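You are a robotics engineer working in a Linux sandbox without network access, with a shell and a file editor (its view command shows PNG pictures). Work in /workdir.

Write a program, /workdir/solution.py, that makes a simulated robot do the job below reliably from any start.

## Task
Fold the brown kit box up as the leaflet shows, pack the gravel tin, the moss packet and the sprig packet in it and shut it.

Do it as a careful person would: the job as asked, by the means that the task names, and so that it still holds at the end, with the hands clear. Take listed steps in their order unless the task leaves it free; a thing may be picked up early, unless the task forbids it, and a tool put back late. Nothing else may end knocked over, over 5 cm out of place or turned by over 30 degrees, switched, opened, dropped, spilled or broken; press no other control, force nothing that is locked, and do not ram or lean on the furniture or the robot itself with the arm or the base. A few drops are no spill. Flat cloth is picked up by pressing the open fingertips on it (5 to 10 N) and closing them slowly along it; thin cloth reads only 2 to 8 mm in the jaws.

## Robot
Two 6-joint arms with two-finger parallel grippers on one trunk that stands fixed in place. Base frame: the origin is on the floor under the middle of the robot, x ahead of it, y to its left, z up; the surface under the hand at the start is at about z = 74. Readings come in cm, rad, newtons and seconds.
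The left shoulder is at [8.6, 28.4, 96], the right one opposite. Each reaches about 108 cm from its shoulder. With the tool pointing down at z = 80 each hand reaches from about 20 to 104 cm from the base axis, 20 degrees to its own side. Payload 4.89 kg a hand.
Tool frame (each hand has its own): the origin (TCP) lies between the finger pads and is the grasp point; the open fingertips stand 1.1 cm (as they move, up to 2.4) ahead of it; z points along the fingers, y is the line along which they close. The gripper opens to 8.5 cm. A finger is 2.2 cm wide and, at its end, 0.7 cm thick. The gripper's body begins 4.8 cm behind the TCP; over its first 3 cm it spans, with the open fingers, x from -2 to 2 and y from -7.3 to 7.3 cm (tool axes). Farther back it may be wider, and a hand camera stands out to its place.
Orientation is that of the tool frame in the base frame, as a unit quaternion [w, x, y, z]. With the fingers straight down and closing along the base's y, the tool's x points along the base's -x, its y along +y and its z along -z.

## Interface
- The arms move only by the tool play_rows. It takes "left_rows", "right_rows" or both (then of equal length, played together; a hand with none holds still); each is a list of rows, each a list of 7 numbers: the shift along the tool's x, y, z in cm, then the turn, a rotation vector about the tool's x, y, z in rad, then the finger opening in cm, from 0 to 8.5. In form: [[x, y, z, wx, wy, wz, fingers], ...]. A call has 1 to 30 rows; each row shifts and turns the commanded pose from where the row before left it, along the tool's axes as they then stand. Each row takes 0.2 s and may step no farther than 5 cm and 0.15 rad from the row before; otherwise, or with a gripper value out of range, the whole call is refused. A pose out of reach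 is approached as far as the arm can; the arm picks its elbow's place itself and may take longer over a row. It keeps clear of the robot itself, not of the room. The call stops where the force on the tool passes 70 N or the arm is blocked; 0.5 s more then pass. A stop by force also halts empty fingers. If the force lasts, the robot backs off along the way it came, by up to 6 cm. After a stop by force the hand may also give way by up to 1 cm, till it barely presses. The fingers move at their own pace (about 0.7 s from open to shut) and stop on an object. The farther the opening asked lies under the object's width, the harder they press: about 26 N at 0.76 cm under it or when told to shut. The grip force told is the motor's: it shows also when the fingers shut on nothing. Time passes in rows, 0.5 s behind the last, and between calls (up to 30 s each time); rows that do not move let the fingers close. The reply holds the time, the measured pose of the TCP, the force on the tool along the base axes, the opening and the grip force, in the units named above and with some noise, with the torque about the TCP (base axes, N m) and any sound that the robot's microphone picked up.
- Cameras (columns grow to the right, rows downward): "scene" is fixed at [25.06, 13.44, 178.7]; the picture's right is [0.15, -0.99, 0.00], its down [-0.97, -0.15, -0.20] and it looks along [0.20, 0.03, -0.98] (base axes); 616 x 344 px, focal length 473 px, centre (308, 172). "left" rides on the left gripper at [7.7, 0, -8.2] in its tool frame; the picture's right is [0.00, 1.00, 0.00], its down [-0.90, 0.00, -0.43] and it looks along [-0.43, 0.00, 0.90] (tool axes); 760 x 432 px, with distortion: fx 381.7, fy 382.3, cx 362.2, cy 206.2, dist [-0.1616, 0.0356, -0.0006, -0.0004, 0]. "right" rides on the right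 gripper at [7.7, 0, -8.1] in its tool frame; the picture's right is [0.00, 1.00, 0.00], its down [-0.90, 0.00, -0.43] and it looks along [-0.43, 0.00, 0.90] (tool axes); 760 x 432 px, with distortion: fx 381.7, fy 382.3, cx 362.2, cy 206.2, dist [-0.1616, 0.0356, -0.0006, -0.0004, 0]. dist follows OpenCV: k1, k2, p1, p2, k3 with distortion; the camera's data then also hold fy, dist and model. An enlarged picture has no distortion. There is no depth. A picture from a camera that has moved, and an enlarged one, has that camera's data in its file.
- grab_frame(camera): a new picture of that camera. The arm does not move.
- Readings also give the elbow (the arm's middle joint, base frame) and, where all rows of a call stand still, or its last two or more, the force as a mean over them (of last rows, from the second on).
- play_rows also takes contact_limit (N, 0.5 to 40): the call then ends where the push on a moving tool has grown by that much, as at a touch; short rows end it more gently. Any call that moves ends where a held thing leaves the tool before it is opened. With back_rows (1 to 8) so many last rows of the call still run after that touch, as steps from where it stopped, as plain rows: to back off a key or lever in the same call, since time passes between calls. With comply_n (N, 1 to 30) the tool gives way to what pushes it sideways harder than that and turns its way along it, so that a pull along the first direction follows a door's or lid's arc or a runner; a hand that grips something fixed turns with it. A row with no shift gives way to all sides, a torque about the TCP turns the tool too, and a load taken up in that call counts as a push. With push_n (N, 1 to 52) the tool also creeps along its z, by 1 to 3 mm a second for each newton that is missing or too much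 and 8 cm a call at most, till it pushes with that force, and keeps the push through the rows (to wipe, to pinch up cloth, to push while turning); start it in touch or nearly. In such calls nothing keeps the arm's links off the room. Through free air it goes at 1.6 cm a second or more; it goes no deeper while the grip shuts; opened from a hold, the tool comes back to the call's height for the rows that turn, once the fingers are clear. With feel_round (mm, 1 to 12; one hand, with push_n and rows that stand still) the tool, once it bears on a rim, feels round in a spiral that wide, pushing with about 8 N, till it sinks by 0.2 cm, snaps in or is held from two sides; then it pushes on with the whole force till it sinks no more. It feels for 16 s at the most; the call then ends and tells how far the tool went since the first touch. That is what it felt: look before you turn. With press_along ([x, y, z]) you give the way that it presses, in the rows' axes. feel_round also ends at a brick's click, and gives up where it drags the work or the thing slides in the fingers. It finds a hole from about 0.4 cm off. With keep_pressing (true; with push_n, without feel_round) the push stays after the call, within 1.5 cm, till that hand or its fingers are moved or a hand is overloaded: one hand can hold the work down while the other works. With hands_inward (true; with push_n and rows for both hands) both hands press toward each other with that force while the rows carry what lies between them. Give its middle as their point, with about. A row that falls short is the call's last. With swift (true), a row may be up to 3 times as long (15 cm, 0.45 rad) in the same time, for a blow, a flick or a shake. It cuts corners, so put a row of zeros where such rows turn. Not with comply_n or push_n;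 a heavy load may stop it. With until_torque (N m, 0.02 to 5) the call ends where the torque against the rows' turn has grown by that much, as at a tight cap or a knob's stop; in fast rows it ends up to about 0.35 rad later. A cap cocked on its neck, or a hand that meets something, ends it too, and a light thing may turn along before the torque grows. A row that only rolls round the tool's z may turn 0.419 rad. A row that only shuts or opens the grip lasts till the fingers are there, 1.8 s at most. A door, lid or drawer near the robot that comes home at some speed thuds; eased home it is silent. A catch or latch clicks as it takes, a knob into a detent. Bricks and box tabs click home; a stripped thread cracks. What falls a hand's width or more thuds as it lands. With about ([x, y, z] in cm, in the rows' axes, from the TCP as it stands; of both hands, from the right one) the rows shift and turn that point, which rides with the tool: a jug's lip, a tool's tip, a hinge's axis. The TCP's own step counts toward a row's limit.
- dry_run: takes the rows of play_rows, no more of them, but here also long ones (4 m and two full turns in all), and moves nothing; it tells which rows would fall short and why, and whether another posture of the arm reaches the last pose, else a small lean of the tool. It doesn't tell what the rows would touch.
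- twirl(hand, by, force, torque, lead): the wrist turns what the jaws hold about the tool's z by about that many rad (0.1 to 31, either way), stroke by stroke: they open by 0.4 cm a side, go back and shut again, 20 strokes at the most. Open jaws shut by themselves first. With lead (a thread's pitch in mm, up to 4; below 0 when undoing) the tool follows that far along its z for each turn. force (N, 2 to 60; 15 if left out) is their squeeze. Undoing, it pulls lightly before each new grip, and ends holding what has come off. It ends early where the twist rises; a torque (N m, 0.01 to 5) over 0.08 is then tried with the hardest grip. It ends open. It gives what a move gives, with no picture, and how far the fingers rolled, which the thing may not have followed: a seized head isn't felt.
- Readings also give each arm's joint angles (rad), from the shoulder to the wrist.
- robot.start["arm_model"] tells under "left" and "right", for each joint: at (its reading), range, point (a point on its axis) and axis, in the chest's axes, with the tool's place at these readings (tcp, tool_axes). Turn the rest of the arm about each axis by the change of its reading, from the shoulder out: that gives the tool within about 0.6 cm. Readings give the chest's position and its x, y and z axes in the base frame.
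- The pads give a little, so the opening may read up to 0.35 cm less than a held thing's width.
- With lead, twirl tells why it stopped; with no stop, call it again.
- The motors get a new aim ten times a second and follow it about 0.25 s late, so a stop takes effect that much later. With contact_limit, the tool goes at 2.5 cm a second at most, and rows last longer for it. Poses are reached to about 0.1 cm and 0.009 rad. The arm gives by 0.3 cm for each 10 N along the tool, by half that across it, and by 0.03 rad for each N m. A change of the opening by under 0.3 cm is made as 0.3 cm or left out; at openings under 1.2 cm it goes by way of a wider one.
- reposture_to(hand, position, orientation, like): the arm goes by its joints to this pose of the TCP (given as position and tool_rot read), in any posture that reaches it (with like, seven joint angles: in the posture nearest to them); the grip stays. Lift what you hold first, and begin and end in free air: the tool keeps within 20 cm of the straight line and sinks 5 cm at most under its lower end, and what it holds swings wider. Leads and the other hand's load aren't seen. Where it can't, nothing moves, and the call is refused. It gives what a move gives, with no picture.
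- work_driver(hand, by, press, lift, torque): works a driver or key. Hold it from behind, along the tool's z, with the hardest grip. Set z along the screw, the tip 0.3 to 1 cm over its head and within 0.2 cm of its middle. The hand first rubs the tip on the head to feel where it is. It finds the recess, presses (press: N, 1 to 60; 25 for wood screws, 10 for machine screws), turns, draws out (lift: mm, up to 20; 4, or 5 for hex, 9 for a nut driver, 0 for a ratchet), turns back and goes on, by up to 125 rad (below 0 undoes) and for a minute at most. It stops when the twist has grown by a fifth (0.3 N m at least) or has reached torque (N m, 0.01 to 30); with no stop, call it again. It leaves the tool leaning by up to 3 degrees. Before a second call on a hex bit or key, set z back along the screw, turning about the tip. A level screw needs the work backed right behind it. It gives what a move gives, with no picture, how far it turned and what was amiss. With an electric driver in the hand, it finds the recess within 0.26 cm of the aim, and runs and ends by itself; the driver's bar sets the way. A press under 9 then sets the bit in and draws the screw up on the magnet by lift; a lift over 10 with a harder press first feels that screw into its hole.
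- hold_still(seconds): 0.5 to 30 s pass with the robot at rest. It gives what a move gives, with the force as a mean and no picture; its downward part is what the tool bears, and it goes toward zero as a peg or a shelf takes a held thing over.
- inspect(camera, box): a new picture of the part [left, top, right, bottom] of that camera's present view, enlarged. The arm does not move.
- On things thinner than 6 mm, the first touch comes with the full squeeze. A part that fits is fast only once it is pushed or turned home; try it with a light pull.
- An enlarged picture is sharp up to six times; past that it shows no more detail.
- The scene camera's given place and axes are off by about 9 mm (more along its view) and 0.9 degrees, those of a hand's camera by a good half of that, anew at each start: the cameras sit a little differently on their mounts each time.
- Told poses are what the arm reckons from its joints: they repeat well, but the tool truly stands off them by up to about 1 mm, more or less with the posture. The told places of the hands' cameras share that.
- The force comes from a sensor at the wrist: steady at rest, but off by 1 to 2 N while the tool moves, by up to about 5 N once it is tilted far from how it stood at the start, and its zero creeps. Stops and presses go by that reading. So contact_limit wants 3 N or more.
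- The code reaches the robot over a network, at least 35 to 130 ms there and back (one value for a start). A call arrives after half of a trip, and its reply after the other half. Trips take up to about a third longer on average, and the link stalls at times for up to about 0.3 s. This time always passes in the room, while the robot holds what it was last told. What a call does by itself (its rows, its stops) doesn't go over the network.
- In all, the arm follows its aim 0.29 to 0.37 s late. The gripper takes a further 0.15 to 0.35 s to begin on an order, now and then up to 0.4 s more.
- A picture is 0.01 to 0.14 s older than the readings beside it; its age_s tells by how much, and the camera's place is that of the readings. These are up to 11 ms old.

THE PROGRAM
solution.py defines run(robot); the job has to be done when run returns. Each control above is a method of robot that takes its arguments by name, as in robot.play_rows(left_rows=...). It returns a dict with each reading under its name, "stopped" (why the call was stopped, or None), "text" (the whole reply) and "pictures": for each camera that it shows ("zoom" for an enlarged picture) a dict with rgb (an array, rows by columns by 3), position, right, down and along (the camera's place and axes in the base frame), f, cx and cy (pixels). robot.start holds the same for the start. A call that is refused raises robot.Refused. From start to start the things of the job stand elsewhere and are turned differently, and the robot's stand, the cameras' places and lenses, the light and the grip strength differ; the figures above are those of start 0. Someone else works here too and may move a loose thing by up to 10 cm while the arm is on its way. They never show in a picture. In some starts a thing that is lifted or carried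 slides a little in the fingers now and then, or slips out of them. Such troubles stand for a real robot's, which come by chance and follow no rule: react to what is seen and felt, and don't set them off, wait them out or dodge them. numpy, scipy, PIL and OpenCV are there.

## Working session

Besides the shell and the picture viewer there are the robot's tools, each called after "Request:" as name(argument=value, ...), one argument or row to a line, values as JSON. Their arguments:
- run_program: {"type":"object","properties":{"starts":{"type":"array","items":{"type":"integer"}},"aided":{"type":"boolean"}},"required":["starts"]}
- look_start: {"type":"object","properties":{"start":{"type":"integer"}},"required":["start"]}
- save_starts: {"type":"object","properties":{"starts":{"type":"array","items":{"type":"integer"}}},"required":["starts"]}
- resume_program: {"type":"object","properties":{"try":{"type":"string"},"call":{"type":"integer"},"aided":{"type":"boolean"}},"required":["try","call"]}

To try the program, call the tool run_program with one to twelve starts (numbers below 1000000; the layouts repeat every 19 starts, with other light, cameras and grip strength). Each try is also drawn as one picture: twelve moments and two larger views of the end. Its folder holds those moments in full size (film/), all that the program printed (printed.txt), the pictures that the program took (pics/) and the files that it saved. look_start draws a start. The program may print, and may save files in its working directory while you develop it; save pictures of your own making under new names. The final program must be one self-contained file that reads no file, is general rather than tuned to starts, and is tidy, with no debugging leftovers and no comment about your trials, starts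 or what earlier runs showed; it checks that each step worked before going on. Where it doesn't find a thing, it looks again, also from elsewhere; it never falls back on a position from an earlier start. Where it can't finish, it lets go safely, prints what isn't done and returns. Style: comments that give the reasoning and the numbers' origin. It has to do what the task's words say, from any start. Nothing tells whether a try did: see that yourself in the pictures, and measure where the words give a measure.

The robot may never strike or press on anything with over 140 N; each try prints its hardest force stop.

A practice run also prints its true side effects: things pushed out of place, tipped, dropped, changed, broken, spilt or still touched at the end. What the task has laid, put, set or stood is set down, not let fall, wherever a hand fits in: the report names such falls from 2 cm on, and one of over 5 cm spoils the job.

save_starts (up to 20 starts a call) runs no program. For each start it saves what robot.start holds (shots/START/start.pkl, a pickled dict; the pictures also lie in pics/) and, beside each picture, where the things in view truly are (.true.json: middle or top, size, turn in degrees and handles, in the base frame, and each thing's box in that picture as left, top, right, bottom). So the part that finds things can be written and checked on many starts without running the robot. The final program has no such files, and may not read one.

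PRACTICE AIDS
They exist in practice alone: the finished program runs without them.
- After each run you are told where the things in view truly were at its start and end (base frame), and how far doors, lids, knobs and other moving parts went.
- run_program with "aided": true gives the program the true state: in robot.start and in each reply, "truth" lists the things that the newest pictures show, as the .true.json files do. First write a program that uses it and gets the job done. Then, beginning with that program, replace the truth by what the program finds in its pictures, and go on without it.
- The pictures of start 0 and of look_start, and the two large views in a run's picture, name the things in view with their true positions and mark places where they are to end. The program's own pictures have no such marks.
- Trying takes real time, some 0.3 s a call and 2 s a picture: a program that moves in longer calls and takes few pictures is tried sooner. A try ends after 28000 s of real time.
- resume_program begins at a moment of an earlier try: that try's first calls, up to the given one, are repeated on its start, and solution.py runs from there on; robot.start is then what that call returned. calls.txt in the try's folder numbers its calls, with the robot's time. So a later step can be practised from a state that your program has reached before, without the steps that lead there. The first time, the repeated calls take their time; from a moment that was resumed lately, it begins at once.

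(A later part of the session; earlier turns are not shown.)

Request:
run_program(
  starts=[0],
  aided=true,
)

```text
start 0: the program ran to its end; ended at 2 s after 48 calls; force stops 0; side effects: none; picture: runs/033_start0/film.png
truly, at the start (base frame, cm): brown kit box middle [42.5, 22.5, 74.1], turned -8.0 degrees; gravel tin middle [48.6, -15.0, 75.0], turned -128.0 degrees; brown kit box inside top [42.5, 22.7, 74.3], turned -8.0 degrees; moss packet middle [36.6, -18.9, 75.0], turned 28.0 degrees; sprig packet middle [67.0, -2.5, 75.0], turned -123.0 degrees; leaflet middle [77.9, 28.3, 87.3], turned -91.0 degrees; brown kit box right lid wing middle [56.8, 45.1, 74.1], turned to 0.0 degrees (shut 90.0, open 0.0); brown kit box right back ear middle [56.0, 32.9, 74.1], turned to 0.0 degrees (shut 90.0, open 0.0); brown kit box lid middle [46.0, 46.4, 74.1], turned to 0.0 degrees (shut 90.0, open 0.0); brown kit box back wall middle [44.3, 34.7, 74.1], turned to -0.0 degrees (shut 90.0, open 0.0); brown kit box right side middle [54.2, 20.8, 74.1], turned to 0.0 degrees (shut 90.0, open 0.0); brown kit box lid flap middle [47.7, 57.6, 74.1], turned to 0.0 degrees (shut 90.0, open 0.0); brown kit box right front ear middle [52.4, 8.6, 74.1], turned to -0.0 degrees (shut 90.0, open 0.0); brown kit box left lid wing middle [35.4, 48.3, 74.1], turned to 0.0 degrees (shut 90.0, open 0.0); brown kit box left back ear middle [32.6, 36.4, 74.1], turned to 0.0 degrees (shut 90.0, open 0.0); brown kit box inner wall middle [39.8, 4.4, 74.1], turned to -0.0 degrees (shut 90.0, open 0.0)
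truly, at the end (base frame, cm): brown kit box middle [42.5, 22.5, 74.1], turned -8.0 degrees; gravel tin middle [48.6, -15.0, 75.0], turned -128.0 degrees; brown kit box inside top [42.5, 22.7, 74.3], turned -8.0 degrees; moss packet middle [36.6, -18.9, 75.0], turned 28.0 degrees; sprig packet middle [67.0, -2.5, 75.0], turned -123.0 degrees; leaflet middle [77.9, 28.3, 87.3], turned -91.0 degrees; brown kit box right lid wing middle [56.8, 45.1, 74.1], turned to 0.0 degrees (shut 90.0, open 0.0); brown kit box right back ear middle [56.0, 32.9, 74.1], turned to 0.0 degrees (shut 90.0, open 0.0); brown kit box lid middle [46.0, 46.4, 74.1], turned to 0.0 degrees (shut 90.0, open 0.0); brown kit box back wall middle [44.3, 34.7, 74.1], turned to -0.0 degrees (shut 90.0, open 0.0); brown kit box right side middle [54.2, 20.8, 74.1], turned to 0.0 degrees (shut 90.0, open 0.0); brown kit box lid flap middle [47.7, 57.6, 74.1], turned to 0.0 degrees (shut 90.0, open 0.0); brown kit box right front ear middle [52.4, 8.6, 74.1], turned to -0.0 degrees (shut 90.0, open 0.0); brown kit box left lid wing middle [35.4, 48.3, 74.1], turned to 0.0 degrees (shut 90.0, open 0.0); brown kit box left back ear middle [32.6, 36.4, 74.1], turned to 0.0 degrees (shut 90.0, open 0.0); brown kit box inner wall middle [39.8, 4.4, 74.1], turned to -0.0 degrees (shut 90.0, open 0.0)
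truly, parts that move: brown kit box right lid wing turns from 90 (shut) to 0 (open) degrees: 0 at the start, 0 to 0 on the way, 0 at the end; brown kit box right back ear turns from 90 (shut) to 0 (open) degrees: 0 at the start, 0 to 0 on the way, 0 at the end; brown kit box lid turns from 90 (shut) to 0 (open) degrees: 0 at the start, 0 to 0 on the way, 0 at the end; brown kit box back wall turns from 90 (shut) to 0 (open) degrees: -0 at the start, -0 to -0 on the way, -0 at the end; brown kit box right side turns from 90 (shut) to 0 (open) degrees: 0 at the start, 0 to 0 on the way, 0 at the end; brown kit box lid flap turns from 90 (shut) to 0 (open) degrees: 0 at the start, 0 to 0 on the way, 0 at the end; brown kit box right front ear turns from 90 (shut) to 0 (open) degrees: -0 at the start, -0 to -0 on the way, -0 at the end; brown kit box left lid wing turns from 90 (shut) to 0 (open) degrees: 0 at the start, 0 to 0 on the way, 0 at the end
left hand would fall short: row 14, 15, 16 (row 14: the arm would meet the robot's body; short by 0.9 cm and 0.0 rad; no clear posture reaches the last pose from here)
left hand would fall short: row 14, 15, 16 (row 14: the arm would meet the robot's body; short by 0.9 cm and 0.0 rad; no clear posture reaches the last pose from here)
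left hand would fall short: row 14, 15, 16 (row 14: the arm would meet the robot's body; short by 0.9 cm and 0.0 rad; no clear posture reaches the last pose from here)
left hand would fall short: row 10, 11, 12, 13, 14, 15, 16 (row 10: the arm would meet the robot's body; short by 0.6 cm and 0.0 rad; no clear posture reaches the last pose from here)
Lvert+Y 0:22the arm would  10:22the arm would  20:22the arm would  30:30the arm would  40:32the arm would  50:30the arm would  60:26the arm would  70:20joint 6 at its
Lvert-Y 0:22the arm would  10:22the arm would  20:22the arm would  30:30the arm would  40:32the arm would  50:30the arm would  60:26the arm would  70:-
Lnear5 0:24the arm would  10:24the arm would  20:26the arm would  30:34the arm would  40:36the arm would  50:34the arm would  60:30the arm would  70:24joint 6 at its
Lhold 0:22the arm would  10:26the arm would  20:32the arm would  30:32the arm would  40:30the arm would  50:22the arm would  60:20joint 6 at its 70:22joint 6 at its
Lylean 0:- 10:26the arm would  20:32the arm would  30:32the arm would  40:30the arm would  50:20the arm would  60:- 70:-
Rnear5 -30:34the arm would  -20:26the arm would  -10:24the arm would  0:24the arm would  10:24the arm would  20:24the arm would  30:26the arm would  40:28the arm would
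```

```bash
cd /workdir && cat mk.sh && cat dev/base.py dev/steps.py && ls runs | tail -5
```

```text
cd /workdir; cat dev/base.py dev/steps.py dev/${1:-t1}.py > solution.py
import numpy as np, cv2, pickle, time
from scipy.spatial.transform import Rotation as Rot
np.set_printoptions(precision=2, suppress=True, linewidth=200)

def quat2R(q): return Rot.from_quat([q[1],q[2],q[3],q[0]]).as_matrix()
def R2quat(R):
    q=Rot.from_matrix(R).as_quat(); return [float(q[3]),float(q[0]),float(q[1]),float(q[2])]
def unit(v):
    v=np.asarray(v,float); return v/np.linalg.norm(v)
def frame(z,y=None,x=None):
    z=unit(z)
    if y is not None:
        y=np.asarray(y,float); y=unit(y-z*(y@z)); return np.c_[np.cross(y,z),y,z]
    x=np.asarray(x,float); x=unit(x-z*(x@z)); return np.c_[x,np.cross(z,x),z]

class Bot:
    def __init__(s,robot):
        s.r=robot; s.last=robot.start
        s.grip={h:min(8.5,s.last[h+'_grip_width']) for h in('left','right')}
        s.cmd={h:s.pose(h) for h in s.grip}
    def sync(s,*hs):
        for h in hs: s.cmd[h]=s.pose(h)
    def pose(s,h): return np.array(s.last[h+'_position'],float),quat2R(s.last[h+'_tool_rot'])
    def rows(s,h,wps,n):
        p,R=s.cmd[h]; out=[]
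        for (p1,R1,g),k in zip(wps,n):
            rv=Rot.from_matrix(R.T@R1).as_rotvec()/k; d=(np.asarray(p1,float)-p)/k
            for i in range(k):
                out.append([*map(float,R.T@d),*map(float,rv),float(g)])
                R=R@Rot.from_rotvec(rv).as_matrix()
            p=np.asarray(p1,float)
        return out
    def go(s,left=None,right=None,step=4.0,turn=0.13,**kw):
        W={h:w for h,w in(('left',left),('right',right)) if w is not None}
        for h in W:
            if isinstance(W[h],tuple): W[h]=[W[h]]
            L=[]
            for w in W[h]:
                if len(w)==3: s.grip[h]=w[2]
                L.append((np.asarray(w[0],float),w[1],s.grip[h]))
            W[h]=L
        m=max(len(w) for w in W.values()); n=[1]*m
        for h in W:
            W[h]+= [W[h][-1]]*(m-len(W[h]))
            p,R=s.cmd[h]
            for i,(p1,R1,g) in enumerate(W[h]):
                n[i]=max(n[i],int(np.ceil(np.linalg.norm(p1-p)/step)),int(np.ceil(Rot.from_matrix(R.T@R1).magnitude()/turn)))
                p,R=p1,R1
        rows={h:s.rows(h,W[h],n) for h in W}
        for i in range(0,sum(n),30):
            s.last=s.r.play_rows(**{h+'_rows':rows[h][i:i+30] for h in W},**kw)
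            if s.last['stopped']:
                if 'as much as was asked' not in s.last['stopped']: print('STOPPED',s.last['stopped'])
                s.sync(*W); break
            if 'out of reach' in s.last['text']:
                raise RuntimeError([l for l in s.last['text'].split('\n') if 'out of reach' in l])
        else:
            for h in W: s.cmd[h]=W[h][-1][:2]
        return s.last
    def press(s,h,f,d=(0,0,-1),n=5):
        R=s.cmd[h][1]
        s.last=s.r.play_rows(**{h+'_rows':[[0,0,0,0,0,0,s.grip[h]]]*n},push_n=f,keep_pressing=True,press_along=[float(v) for v in R.T@np.array(d,float)])
        s.sync(h)
    def wait(s,t=0.5):
        s.last=s.r.hold_still(seconds=t)
    def pic(s,cam,name=None,box=None):
        r=s.r.grab_frame(camera=cam) if box is None else s.r.inspect(camera=cam,box=box)
        p=r['pictures'][cam if box is None else 'zoom']
        if name: 
            cv2.imwrite(name+'.png',p['rgb'][:,:,::-1]); pickle.dump((p,r.get('truth')),open(name+'.pkl','wb'))
        return p

PIV={'back wall':(0,9.65),'front wall':(0,-9.65),'left side':(-9.15,0),'right side':(9.15,0)}
FLAT={'back wall':((0,12.3),(0,9.65)),'front wall':((0,-12.3),(0,-9.65)),'inner wall':((0,-18.26),(0,-15.63)),'left back ear':((-11.8,12.27),(-11.86,9.35)),
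'left front ear':((-11.8,-12.27),(-11.86,-9.35)),'left lid wing':((-10.77,24.5),(-8.67,24.15)),'left side':((-11.8,0),(-9.15,0)),'lid':((0,24.12),(0,14.95)),'lid flap':((0,35.47),(0,33.25)),
'right back ear':((11.8,12.27),(11.86,9.35)),'right front ear':((11.8,-12.27),(11.86,-9.35)),'right lid wing':((10.77,24.5),(8.67,24.15)),'right side':((11.8,0),(9.15,0)),'wall top':((0,-15.3),(0,-14.96))}
def things(r):
    t=r['truth']
    if isinstance(t,dict): t=t['things']
    return {x['name'].replace('brown kit box ',''):x for x in t}
class Box:
    def __init__(s,c,a): s.c=np.array([c[0],c[1],74.0]); s.a=a; s.R=Rot.from_euler('z',a).as_matrix()
    def P(s,x,y,z): return s.c+s.R@np.array([x,y,z],float)
    def F(s,z,y=None,x=None): return s.R@frame(z,y,x)
    def inv(s,p): return s.R.T@(np.asarray(p)-s.c)
def true_box(r,flat=False):
    T=things(r); A=[(0,0)]; B=[T['brown kit box']['centre'][:2]]
    for n,t in T.items():
        if flat and n in FLAT: A+=list(FLAT[n]); B+=[t['centre'][:2],t['pivot'][:2]]
        elif n in PIV: A.append(PIV[n]); B.append(t['pivot'][:2])
    A=np.array(A,float);B=np.array(B,float); a=A-A.mean(0); b=B-B.mean(0)
    ang=np.arctan2((a[:,0]*b[:,1]-a[:,1]*b[:,0]).sum(),(a*b).sum()) if len(A)>2 else np.radians(T['brown kit box']['yaw'])
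    R=np.array([[np.cos(ang),-np.sin(ang)],[np.sin(ang),np.cos(ang)]])
    return Box(B.mean(0)-R@A.mean(0),ang)
SH={'left side':'LS','right side':'RS','left front ear':'LFE','right front ear':'RFE','left back ear':'LBE','right back ear':'RBE','front wall':'FW','wall top':'WT','inner wall':'IW','back wall':'BW','lid':'LID','left lid wing':'LW','right lid wing':'RW','lid flap':'FL'}
def state(r,B=None):
    T=things(r); s=' '.join(f"{v}={T[k]['now']:.0f}" for k,v in SH.items() if k in T and abs(T[k]['now'])>0.4)
    if 'brown kit box' in T:
        t=T['brown kit box']; s+=f" | {t['centre']} {t['yaw']:.0f} t{t['tilt']}"
    return s
def rep(b,B,tag,hands=('left','right')):
    r=b.last; s=f'{tag:8s}'
    for h in hands: s+=f" {h[0]}:{B.inv(r[h+'_position'])} F{B.R.T@np.array(r[h+'_wrist_force'])}"
    snd=[l for l in r['text'].split('\n') if 'sound' in l.lower() or 'heard' in l.lower()]
    print(s,state(r),*snd)

rad=np.radians
def tipz(w): return 1.09+0.92*(np.sqrt(5.705**2-(w/2-0.5)**2)-4.3)
def W(B,p,R,w,side=0,dx=0):
    """waypoint: fingertip point (inner tip edge of finger on tool-y side `side`) at box point p; R in box frame"""
    Rw=B.R@R
    return (B.P(*p)-Rw@np.array([dx,side*w/2,tipz(w)]),Rw,w)
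def tip(b,B,h,side=0,dx=0):
    p,R=b.pose(h); w=b.grip[h]
    return B.inv(p+R@np.array([dx,side*w/2,tipz(w)]))
def log(b,B,h,t,side=0):
    print(f'{t:7s}',tip(b,B,h,side),np.round(B.R.T@np.array(b.last[h+'_wrist_force']),1),state(b.last),*[l for l in b.last['text'].split('\n') if 'sound' in l.lower() or 'hear' in l.lower()])
def hold(b,B,h,x,y,lean,f=40,w=8.5,high=8):
    t=rad(lean); sg=np.sign(lean)
    R=frame([0,-np.sin(t),-np.cos(t)],x=[0,sg,0])
    b.go(**{h:[W(B,(x,y,high),R,w),W(B,(x,y,1.4),R,w)]})
    b.go(**{h:W(B,(x,y,-0.2),R,w)},step=0.15,contact_limit=4)
    b.press(h,f)
def up(b,h,d):
    p,R=b.cmd[h]
    for i in range(2):
        if not b.go(**{h:(p+[0,0,d],R)})['stopped']: break
def lift(b,B,h,hinge,out,L,R0,top=70,pre=12,lean=5,dbg=False,curl=0):
    """hinge: (x,y) point on hinge; out: unit outward; R0 vertical tool with y along +-out"""
    o=np.array([*out,0.]); H=np.array([*hinge,0.]); Z=np.array([0,0,1.])
    side=int(np.sign(R0[:,1]@o))
    R=Rot.from_rotvec(np.cross(Z,o)*rad(lean)).as_matrix()@R0
    w=lambda r,z:W(B,H+r*o+z*Z,R,8.5,side)
    b.go(**{h:[w(L+0.7,9),w(L+0.7,0.6)]})
    b.go(**{h:w(L+0.7,-0.3)},step=0.1,contact_limit=3)
    z=max(tip(b,B,h,side)[2],-0.08)
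    F0=np.array(b.last[h+'_wrist_force'])
    push=lambda:(B.R.T@(np.array(b.last[h+'_wrist_force'])-F0))@o
    r=L-0.5
    b.go(**{h:[w(L+0.6,z-0.15),w(r,z-0.15)]},step=0.2)
    for i in range(3):
        if abs(push()-pre)<1.5: break
        r-=np.clip((pre-push())/24,-0.4,0.4); b.go(**{h:w(r,z-0.15)},step=0.15)
    log(b,B,h,f'pre{r:.2f}',side)
    def arc(a):
        q=r-curl*min(a/30,1); a=rad(a)
        return w(q*np.cos(a),z+q*np.sin(a))
    if dbg:
        for a in np.arange(10,top+1,10):
            b.go(**{h:[arc(a) for a in [a-7.5,a-5,a-2.5,a]]},step=0.5); log(b,B,h,f'l{a}',side)
    else:
        b.go(**{h:[arc(a) for a in np.linspace(0,top,25)[1:]]},step=0.5)
        log(b,B,h,'lifted',side)
    return w,side
def overfold(b,B,h,w,side,L,end,top=70):
    a=rad(top)
    b.go(**{h:[w(L*np.cos(a)+0.8,L*np.sin(a)+0.3),w(L+0.5,L*np.sin(a)),w(L+0.5,1.0)]},step=1.5)
    log(b,B,h,'out',side)
    path=[w(L*np.cos(a)+0.15*np.sin(a),max(1.0,L*np.sin(a)-1.1)) for a in rad(np.arange(30,91,7.5))]
    r=L-1.1
    path+=[w(r*np.cos(a)+0.15*np.sin(a),0.15+r*np.sin(a)-0.15*np.cos(a)) for a in rad(np.linspace(90,end,7)[1:])]
    b.go(**{h:path},step=1); b.wait(6); log(b,B,h,'over',side)
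    b.go(**{h:path[::-1][1:7]+[w(1.5,L-1),w(1.5,9)]},step=1.5); log(b,B,h,'free',side)
def ear(b,B,h,sx,sy,end,r=4.3,z=1.4):
    H=np.array([9.4*sx,9.35*sy,z])
    d=lambda a:np.array([-sx*np.sin(a),sy*np.cos(a),0]); n=lambda a:np.array([sx*np.cos(a),sy*np.sin(a),0])
    ne=n(rad(end)); R=frame([0,0,-1],x=ne if sy<0 else -ne)
    def w(a,gap=0,dz=0):
        sup=1.1*abs(n(a)@R[:,0])+0.9*abs(n(a)@R[:,1])
        return W(B,H+r*d(a)+(0.15+sup+gap)*n(a)+[0,0,dz],R,0)
    b.go(**{h:[w(0,2,7),w(0,2)]})
    b.go(**{h:[w(a) for a in rad(np.linspace(0,90,12))]},step=1); log(b,B,h,'ear90')
    b.go(**{h:[w(a) for a in rad(np.linspace(90,end,8))]},step=1); b.wait(5); log(b,B,h,'ear')
    b.go(**{h:[w(a) for a in rad(np.linspace(end,70,6))]+[w(rad(70),0.3,7)]},step=2); log(b,B,h,'free')
def pusher(B,x,c,n,lean=0,rho=0.5):
    t=rad(lean); R=frame([0,np.sin(t),-np.cos(t)],x=[0,-1,0])
    n=np.array(n); ux=R[1:,0]; uz=R[1:,2]
    q=np.array(c)+(0.15+rho)*n+0.6*np.tanh(4*n@ux)*ux+rho*uz
    return W(B,(x,q[0],q[1]),R,0)
def liftside(b,B,h,sx,X,hy,r,top,pre):
    """lift a panel hinged at y=hy by its edge x=sx*X, r (signed) from the hinge"""
    R0=frame([0,0,-1],x=[0,np.sign(r),0]); o=np.array([sx,0,0.]); side=int(np.sign(R0[:,1]@o))
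    def w(x,a,z=0):
        R=Rot.from_rotvec(np.array([0,sx,0])*rad(5+min(a,40)/4)).as_matrix()@R0
        a=rad(a)
        return W(B,(sx*x,hy+r*np.cos(a),z+abs(r)*np.sin(a)),R,8.5,side)
    b.go(**{h:[w(X+0.7,0,9),w(X+0.7,0,0.6)]})
    b.go(**{h:w(X+0.7,0,-0.3)},step=0.1,contact_limit=3)
    z=max(tip(b,B,h,side)[2],-0.08)
    F0=np.array(b.last[h+'_wrist_force'])
    push=lambda:(B.R.T@(np.array(b.last[h+'_wrist_force'])-F0))@o
    x=X-0.4
    b.go(**{h:[w(X+0.6,0,z-0.15),w(x,0,z-0.15)]},step=0.2)
    for i in range(4):
        log(b,B,h,f'pre{x:.2f}',side)
        if abs(push()-pre)<1: break
        x-=np.clip((pre-push())/14,-0.4,0.4); b.go(**{h:w(x,0,z-0.15)},step=0.15)
    for a in np.arange(10,top+1,10):
        b.go(**{h:[w(x,a,z) for a in [a-7.5,a-5,a-2.5,a]]},step=0.5); log(b,B,h,f'l{a}',side)
    b.go(**{h:[w(X+1.5,top,z),w(X+1.5,top,z+6)]},step=1.5); log(b,B,h,'out',side)
def ytool(lean):
    t=rad(lean); return frame([0,np.sin(t),-np.cos(t)],x=[-1,0,0])
def ypush(B,x,c,n,lean=0):
    """closed fingers, closing line along box y, touching plane (c,n) (card mid-plane)"""
    R=ytool(lean); n=np.array(n); uy=R[1:,1]; uz=R[1:,2]
    sup=max((sy*a*uy-d*uz)@-n for sy in(-1,1) for a,d in((0.7,0),(1.25,0.6)))
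    t=np.array([n[1],-n[0]])
    q=np.array(c)+(0.15+sup)*n+t*((0.9*np.tanh(3*n@uy)*uy)@t)
    return W(B,(x,q[0],q[1]),R,0)
029_start0
030_start0
031_start0
032_start0
033_start0
```

```bash
cd /workdir && cat dev/t1.py && for r in 029 030 031 032; do echo "=== $r"; sed -n '/^def run/,$p' runs/${r}_start0/solution.py; done; cat dev/mont.py dev/rect.py
```

```text
def run(robot):
    b=Bot(robot); B=true_box(robot.start,True)
    R0=frame([0,0,-1],x=[0,-1,0])
    hold(b,B,'left',0,4,30,w=3.5)
    b.pic('scene')
    w,s=lift(b,B,'right',(9.15,-4),(1,0),5.3,R0,pre=11); overfold(b,B,'right',w,s,5.3,137)
    B=true_box(b.last)
    w,s=lift(b,B,'right',(-9.15,-4),(-1,0),5.3,R0,pre=11); overfold(b,B,'right',w,s,5.3,137)
    b.pic('scene','s0'); B=true_box(b.last)
    ear(b,B,'right',1,-1,148)
    ear(b,B,'right',-1,-1,148)
    b.pic('scene','s1')
    up(b,'left',8); hold(b,B,'left',0,22,30,f=20)
    ear(b,B,'right',1,1,148)
    ear(b,B,'right',-1,1,148)
    b.go(right=W(B,(0,-22,10),frame([0,0,-1],x=[-1,0,0]),8.5))
    up(b,'left',8); hold(b,B,'left',0,3,30,w=6)
    b.pic('scene','s2')
=== 029
def run(robot):
    b=Bot(robot); b.grip['left']=0; b.pic('scene'); b.wait(); B=true_box(b.last); h='right'
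    H=np.array([-9.65,0.15]); X=-1
    def fw(a,r=9.7):
        a=rad(a); n=np.array([-np.sin(a),-np.cos(a)])
        c=H+r*np.array([-np.cos(a),np.sin(a)])+0.15*n
        R=ytool(30); return W(B,(X,*(c-0.8*R[1:,1])),R,0)
    R=ytool(30)
    b.go(right=[W(B,(X,-22.5,12),R,0),W(B,(X,-22.3,0.8),R,0),W(B,(X,-20.2,0.8),R,0)]); log(b,B,h,'under')
    b.go(right=[fw(x) for x in range(15,91,5)],step=1); log(b,B,h,f'fw90')
    def iw(f):
        s=np.interp(f,(0,45,90,130,180),(3.6,3.4,3.6,4.0,3.0)); lean=np.interp(f,(0,90),(30,0))
        f=rad(f); n=np.array([-np.cos(f),np.sin(f)])
        c=np.array([-9.65,5.46])+0.67*np.array([np.sin(f/2),np.cos(f/2)])+s*np.array([np.sin(f),np.cos(f)])
        return ypush(B,X,c,n,lean)
    for f in range(20,181,20):
        b.go(right=[iw(x) for x in range(f-15,f+1,5)],step=1); log(b,B,h,f'iw{f}')
    p=tip(b,B,h); R=ytool(0)
    for d in ((0,-0.3,0),(0,-0.3,-0.3),(0,-0.3,-0.6),(0,-0.3,-0.9),(0,-0.3,-1.2),(0,-0.3,-1.5)):
        b.go(right=W(B,p+d,R,0),step=0.1); log(b,B,h,str(d[1:]))
        if b.last['right_wrist_force'][2]>35: break
    b.go(right=W(B,p+(0,1,0),R,0),step=0.2); log(b,B,h,'back')
=== 030
def run(robot):
    b=Bot(robot); b.grip['left']=0; b.grip['right']=0; b.pic('scene'); b.wait(); B=true_box(b.last); h='right'
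    X=-1; R=ytool(0); log(b,B,h,'0')
    b.go(right=W(B,(X,-5.6,6.0),R,0),step=0.4); log(b,B,h,'flat'); b.pic('right','s0')
    for w in (1.4,2.8,4.0):
        b.go(right=W(B,(X,-6.0,6.0),R,w,1),step=0.3); log(b,B,h,f'w{w}',1)
    b.pic('right','s1')
    for z in (5.3,4.5,3.7,2.8,1.9):
        b.go(right=W(B,(X,-6.1,z),R,w,1),step=0.4); log(b,B,h,f'z{z}',1)
        b.pic('right',f's2{60-z*10:.0f}')
    for w,z in ((3,1.5),(2,1.3)):
        b.go(right=W(B,(X,-10,z),R,w,-1),step=0.3); log(b,B,h,f'w{w}',1)
    b.go(right=W(B,(X,-9.32,1.2),R,0),step=0.3); b.wait(1); log(b,B,h,'shut'); print(b.last['right_grip_width'])
    for z in (0.9,0.6,0.3):
        b.go(right=W(B,(X,-9.32,z),R,0),step=0.1); log(b,B,h,f'z{z}')
    b.pic('right','s3')
=== 031
def run(robot):
    b=Bot(robot); b.grip['left']=0; b.grip['right']=0; b.pic('scene'); b.wait(); B=true_box(b.last); h='right'
    X=-1; R=ytool(0); log(b,B,h,'0')
    b.cmd[h]=W(B,(X,-9.15,1.2),R,0)[:2]
    for z in (1.5,1.8,2.1,1.8,1.5,1.2,0.9,0.6):
        b.go(right=W(B,(X,-9.15,z),R,0),step=0.1); log(b,B,h,f'z{z}'); print(b.last['right_grip_width'],[l for l in b.last['text'].split('\n') if 'click' in l])
    b.pic('right','s3')
    b.go(right=[W(B,(X,-9.15,1.3),R,4)]*4); log(b,B,h,'open')
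    b.go(right=W(B,(X,-9.15,10),R,4)); log(b,B,h,'up')
    b.pic('scene','s1'); b.pic('right','s2')
=== 032
def run(robot):
    b=Bot(robot); b.grip['left']=0; b.pic('scene'); b.wait(); B=true_box(b.last); h='right'
    X=-1; R=ytool(0); log(b,B,h,'0')
    b.go(right=[W(B,(X,-8.9,8),R,0)]*5+[W(B,(X,-8.9,6.2),R,0)])
    for z in (5.8,5.5,5.2,4.9,4.6,4.3):
        b.go(right=W(B,(X,-8.9,z),R,0),step=0.1); log(b,B,h,f'z{z}'); print([l for l in b.last['text'].split('\n') if not l.startswith(('left','right','chest','time'))])
    b.wait(6)
    b.go(right=W(B,(X,-8.9,10),R,0)); log(b,B,h,'up')
    b.wait(5); log(b,B,h,'up')
    b.go(left=[(*b.cmd['left'],4)]*4); up(b,'left',8)
    b.wait(5); log(b,B,h,'up')
    b.pic('scene','s1'); b.pic('right','s2')
import sys,glob,os
from PIL import Image,ImageDraw
# usage: mont.py rundir|- cols scale names...
d=sys.argv[1]
if d=='-': d=sorted(glob.glob('/workdir/runs/*/'),key=os.path.getmtime)[-1]
elif not os.path.isdir(d): d=glob.glob(f'/workdir/runs/{int(d):03d}_*')[0]
cols=int(sys.argv[2]); sc=float(sys.argv[3]); fs=[]
for n in sys.argv[4:]: fs+=sorted(glob.glob(os.path.join(d,n+'.png')))
ims=[Image.open(f).convert('RGB') for f in fs]
w=int(max(i.size[0] for i in ims)*sc); h=int(max(i.size[1] for i in ims)*sc)
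W=Image.new('RGB',(w*cols,h*((len(ims)+cols-1)//cols)))
for k,(i,f) in enumerate(zip(ims,fs)):
    s=min(w/i.size[0],h/i.size[1])
    i=i.resize((int(i.size[0]*s),int(i.size[1]*s)),Image.LANCZOS); ImageDraw.Draw(i).text((4,4),os.path.basename(f)[:-4],fill=(255,255,0)); W.paste(i,((k%cols)*w,(k//cols)*h))
W.save('/workdir/pics/m.png'); print(d,W.size)
import pickle,numpy as np,cv2
def project(p,P):
    d=np.asarray(P,float)-p['position']
    z=d@p['along']; x=(d@p['right'])/z; y=(d@p['down'])/z
    if 'dist' in p and p['dist'] is not None:
        k1,k2,p1,p2,k3=p['dist']; r2=x*x+y*y; s=1+k1*r2+k2*r2*r2+k3*r2**3
        x,y=x*s+2*p1*x*y+p2*(r2+2*x*x),y*s+p1*(r2+2*y*y)+2*p2*x*y
    return np.stack([p['f']*x+p['cx'],p.get('fy',p['f'])*y+p['cy']],-1)
if __name__=='__main__':
    out=[]
    for i in range(3):
        p,tr=pickle.load(open(f'runs/004_start0/blank{i}.pkl','rb'))
        a=np.radians(-8.4); c=np.array([42.5,22.5]); S=24
        X,Y=np.meshgrid(np.arange(-17,17,1/S),np.arange(-23,40,1/S),indexing='ij')
        P=np.stack([c[0]+np.cos(a)*X-np.sin(a)*Y,c[1]+np.sin(a)*X+np.cos(a)*Y,0*X+74.3],-1)
        uv=project(p,P).astype(np.float32)
        im=cv2.remap(p['rgb'],uv[...,0],uv[...,1],cv2.INTER_CUBIC)[:,:,::-1].copy()
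        for x in range(-15,17,5): cv2.line(im,(0,(x+17)*S),(im.shape[1],(x+17)*S),(255,0,0),1)
        for y in range(-20,40,5): cv2.line(im,((y+23)*S,0),((y+23)*S,im.shape[0]),(255,0,0),1); cv2.putText(im,str(y),((y+23)*S,15),0,0.5,(255,255,255))
        out.append(im)
    cv2.imwrite('pics/m.png',np.vstack([out[0],out[2]]))
```

View /workdir/start0/pics/000_scene.png

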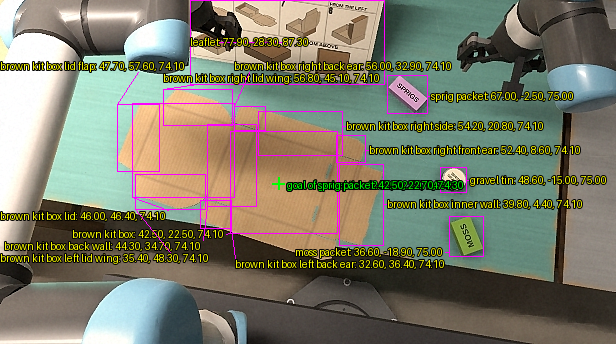

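```bash
cd /workdir && ls runs/001_start0 runs/002_start0 runs/003_start0 runs/004_start0 runs/032_start0 pics; cat shots/0/pics/000_scene.true.json | head -c 6000; cat dev/lay.py
```

```text
pics:
all0.png
all1.png
blank.png
leaf.png
leafz.png
m.png

runs/002_start0:
blank0.pkl
blank0.png
blank1.pkl
blank1.png
calls.txt
film
film.png
leaf.pkl
leaf.png
leaf0.pkl
leaf0.png
leaf1.pkl
leaf1.png
leaf2.pkl
leaf2.png
leaf3.pkl
leaf3.png
pics
printed.txt
solution.py

runs/003_start0:
blank0.pkl
blank0.png
blank1.pkl
blank1.png
blank2.pkl
blank2.png
blankz0.pkl
blankz0.png
blankz1.pkl
blankz1.png
blankz2.pkl
blankz2.png
calls.txt
film
film.png
leaf.pkl
leaf.png
leaf0.pkl
leaf0.png
leaf1.pkl
leaf1.png
leaf2.pkl
leaf2.png
leaf3.pkl
leaf3.png
pics
printed.txt
solution.py

runs/004_start0:
blank0.pkl
blank0.png
blank1.pkl
blank1.png
blank2.pkl
blank2.png
blank3.pkl
blank3.png
blank4.pkl
blank4.png
blank5.pkl
blank5.png
calls.txt
film
film.png
g0.pkl
g0.png
g1.pkl
g1.png
g1l.pkl
g1l.png
g1z.pkl
g1z.png
g2.pkl
g2.png
g2z.pkl
g2z.png
pics
printed.txt
solution.py

runs/032_start0:
calls.txt
film
film.png
pics
printed.txt
s1.pkl
s1.png
s2.pkl
s2.png
solution.py
{"time_s": 0.0, "things": [{"name": "brown kit box", "centre": [42.5, 22.5, 74.1], "size": [18.3, 19.3, 0.3], "yaw": -8.0, "tilt": 0, "foot_top_z": [74.0, 74.3], "box": [230, 131, 337, 233]}, {"name": "gravel tin", "centre": [48.6, -15.0, 75.0], "size": [5.3, 5.3, 2.0], "yaw": -128.0, "tilt": 0, "foot_top_z": [74.0, 76.0], "box": [440, 167, 466, 192]}, {"name": "brown kit box inside", "top": [42.5, 22.7, 74.3], "size": [15.6, 15.6], "yaw": -8.0}, {"name": "moss packet", "centre": [36.6, -18.9, 75.0], "size": [7.5, 4.5, 2.0], "yaw": 28.0, "tilt": 0, "foot_top_z": [74.0, 76.0], "box": [449, 216, 483, 256]}, {"name": "sprig packet",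 "centre": [67.0, -2.5, 75.0], "size": [8.5, 4.0, 2.0], "yaw": -123.0, "tilt": 0, "foot_top_z": [74.0, 76.0], "box": [387, 75, 427, 113]}, {"name": "leaflet", "centre": [77.9, 28.3, 87.3], "size": [42.0, 19.3, 26.5], "yaw": -91.0, "tilt": 0, "foot_top_z": [74.0, 100.5], "box": [190, 0, 384, 84]}, {"name": "brown kit box right lid wing", "centre": [56.8, 45.1, 74.1], "handles": [[58.5, 46.1, 74.1]], "moves": "turns", "axis": [-0.15, -0.99, 0.0], "pivot": [54.6, 45.1, 74.1], "now": 0.0, "shut_open": [90.0, 0.0], "box": [163, 89, 232, 125]}, {"name": "brown kit box right back ear", "centre": [56.0, 32.9, 74.1], "handles": [[55.9, 35.2, 74.1]], "moves": "turns", "axis": [0.99, -0.15, 0.0], "pivot": [55.6, 30.0, 74.1], "now": 0.0, "shut_open": [90.0, 0.0], "box": [234, 106, 265, 130]}, {"name": "brown kit box lid", "centre": [46.0, 46.4, 74.1], "moves": "turns", "axis": [0.99, -0.15, 0.0], "pivot": [44.7, 37.3, 74.1], "now": 0.0, "shut_open": [90.0, 0.0], "box": [132, 103, 234, 197]}, {"name": "brown kit box back wall", "centre": [44.3, 34.7, 74.1], "moves": "turns", "axis": [0.99, -0.15, 0.0], "pivot": [43.9, 32.1, 74.1], "now": -0.0, "shut_open": [90.0, 0.0], "box": [207, 124, 256, 206]}, {"name": "brown kit box right side", "centre": [54.2, 20.8, 74.1], "moves": "turns", "axis": [-0.15, -0.99, 0.0], "pivot": [51.5, 21.2, 74.1], "now": 0.0, "shut_open": [90.0, 0.0], "box": [258, 111, 342, 155]}, {"name": "brown kit box lid flap", "centre": [47.7, 57.6, 74.1], "handles": [[47.9, 59.1, 74.1]], "moves": "turns", "axis": [0.99, -0.15, 0.0], "pivot": [47.4, 55.4, 74.1], "now": 0.0, "shut_open": [90.0, 0.0], "box": [117, 104, 159, 171]}, {"name": "brown kit box right front ear", "centre": [52.4, 8.6, 74.1], "handles": [[51.6, 6.5, 74.1]], "moves": "turns", "axis": [-0.99, 0.15, 0.0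], "pivot": [52.9, 11.5, 74.1], "now": -0.0, "shut_open": [90.0, 0.0], "box": [336, 135, 365, 162]}, {"name": "brown kit box left lid wing", "centre": [35.4, 48.3, 74.1], "handles": [[34.0, 49.8, 74.1]], "moves": "turns", "axis": [0.15, 0.99, 0.0], "pivot": [37.4, 47.7, 74.1], "now": 0.0, "shut_open": [90.0, 0.0], "box": [135, 174, 205, 209]}, {"name": "brown kit box left back ear", "centre": [32.6, 36.4, 74.1], "handles": [[34.0, 38.4, 74.1]], "moves": "turns", "axis": [0.99, -0.15, 0.0], "pivot": [32.1, 33.5, 74.1], "now": 0.0, "shut_open": [90.0, 0.0], "box": [200, 200, 231, 228]}, {"name": "brown kit box inner wall", "centre": [39.8, 4.4, 74.1], "handles": [[39.5, 2.6, 74.1]], "moves": "turns", "axis": [-0.99, 0.15, 0.0], "pivot": [40.2, 7.0, 74.1], "now": -0.0, "shut_open": [90.0, 0.0], "box": [339, 164, 383, 245]}]}import pickle,json,numpy as np,cv2
exec(open('/workdir/dev/base.py').read())
def proj(p,P):
    d=P-np.array(p['position']); z=d@np.array(p['along'])
    return np.stack([p['cx']+p['f']*(d@np.array(p['right']))/z,p['cy']+p['f']*(d@np.array(p['down']))/z],-1)
S=3; X,Y=np.meshgrid(np.arange(105,10,-1/S),np.arange(85,-60,-1/S),indexing='ij')
ims=[]
for n in range(19):
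    s=pickle.load(open(f'/workdir/shots/{n}/start.pkl','rb')); p=s['pictures']['scene']
    uv=proj(p,np.stack([X,Y,X*0+74],-1)).astype(np.float32)
    im=cv2.remap(np.ascontiguousarray(p['rgb'][:,:,::-1]),uv[...,0],uv[...,1],cv2.INTER_LINEAR)
    for x in range(20,101,20): cv2.line(im,(0,int((105-x)*S)),(8,int((105-x)*S)),(0,255,255),1)
    cv2.line(im,(85*S,0),(85*S,95*S),(0,255,255),1); cv2.line(im,(0,int((105-40)*S)),(145*S,int((105-40)*S)),(0,255,255),1)
    cv2.putText(im,str(n),(5,20),0,0.7,(0,0,255),2); ims.append(im)
    T=things({'truth':json.load(open(f'/workdir/shots/{n}/pics/000_scene.true.json'))})
    B=true_box({'truth':list(T.values())},True)
    print(n,B.c[:2].round(0),round(np.degrees(B.a)),'leaf',T['leaflet']['centre'][:2] if 'leaflet' in T else None,T['leaflet']['yaw'] if 'leaflet' in T else None,[B.inv(T[k]['centre'])[:2].round(0).tolist() for k in('gravel tin','moss packet','sprig packet') if k in T])
ims.append(ims[0]*0)
cv2.imwrite('/workdir/pics/m.png',np.vstack([np.hstack(ims[i:i+4]) for i in range(0,20,4)]))ls: cannot access 'runs/001_start0': No such file or directory
```

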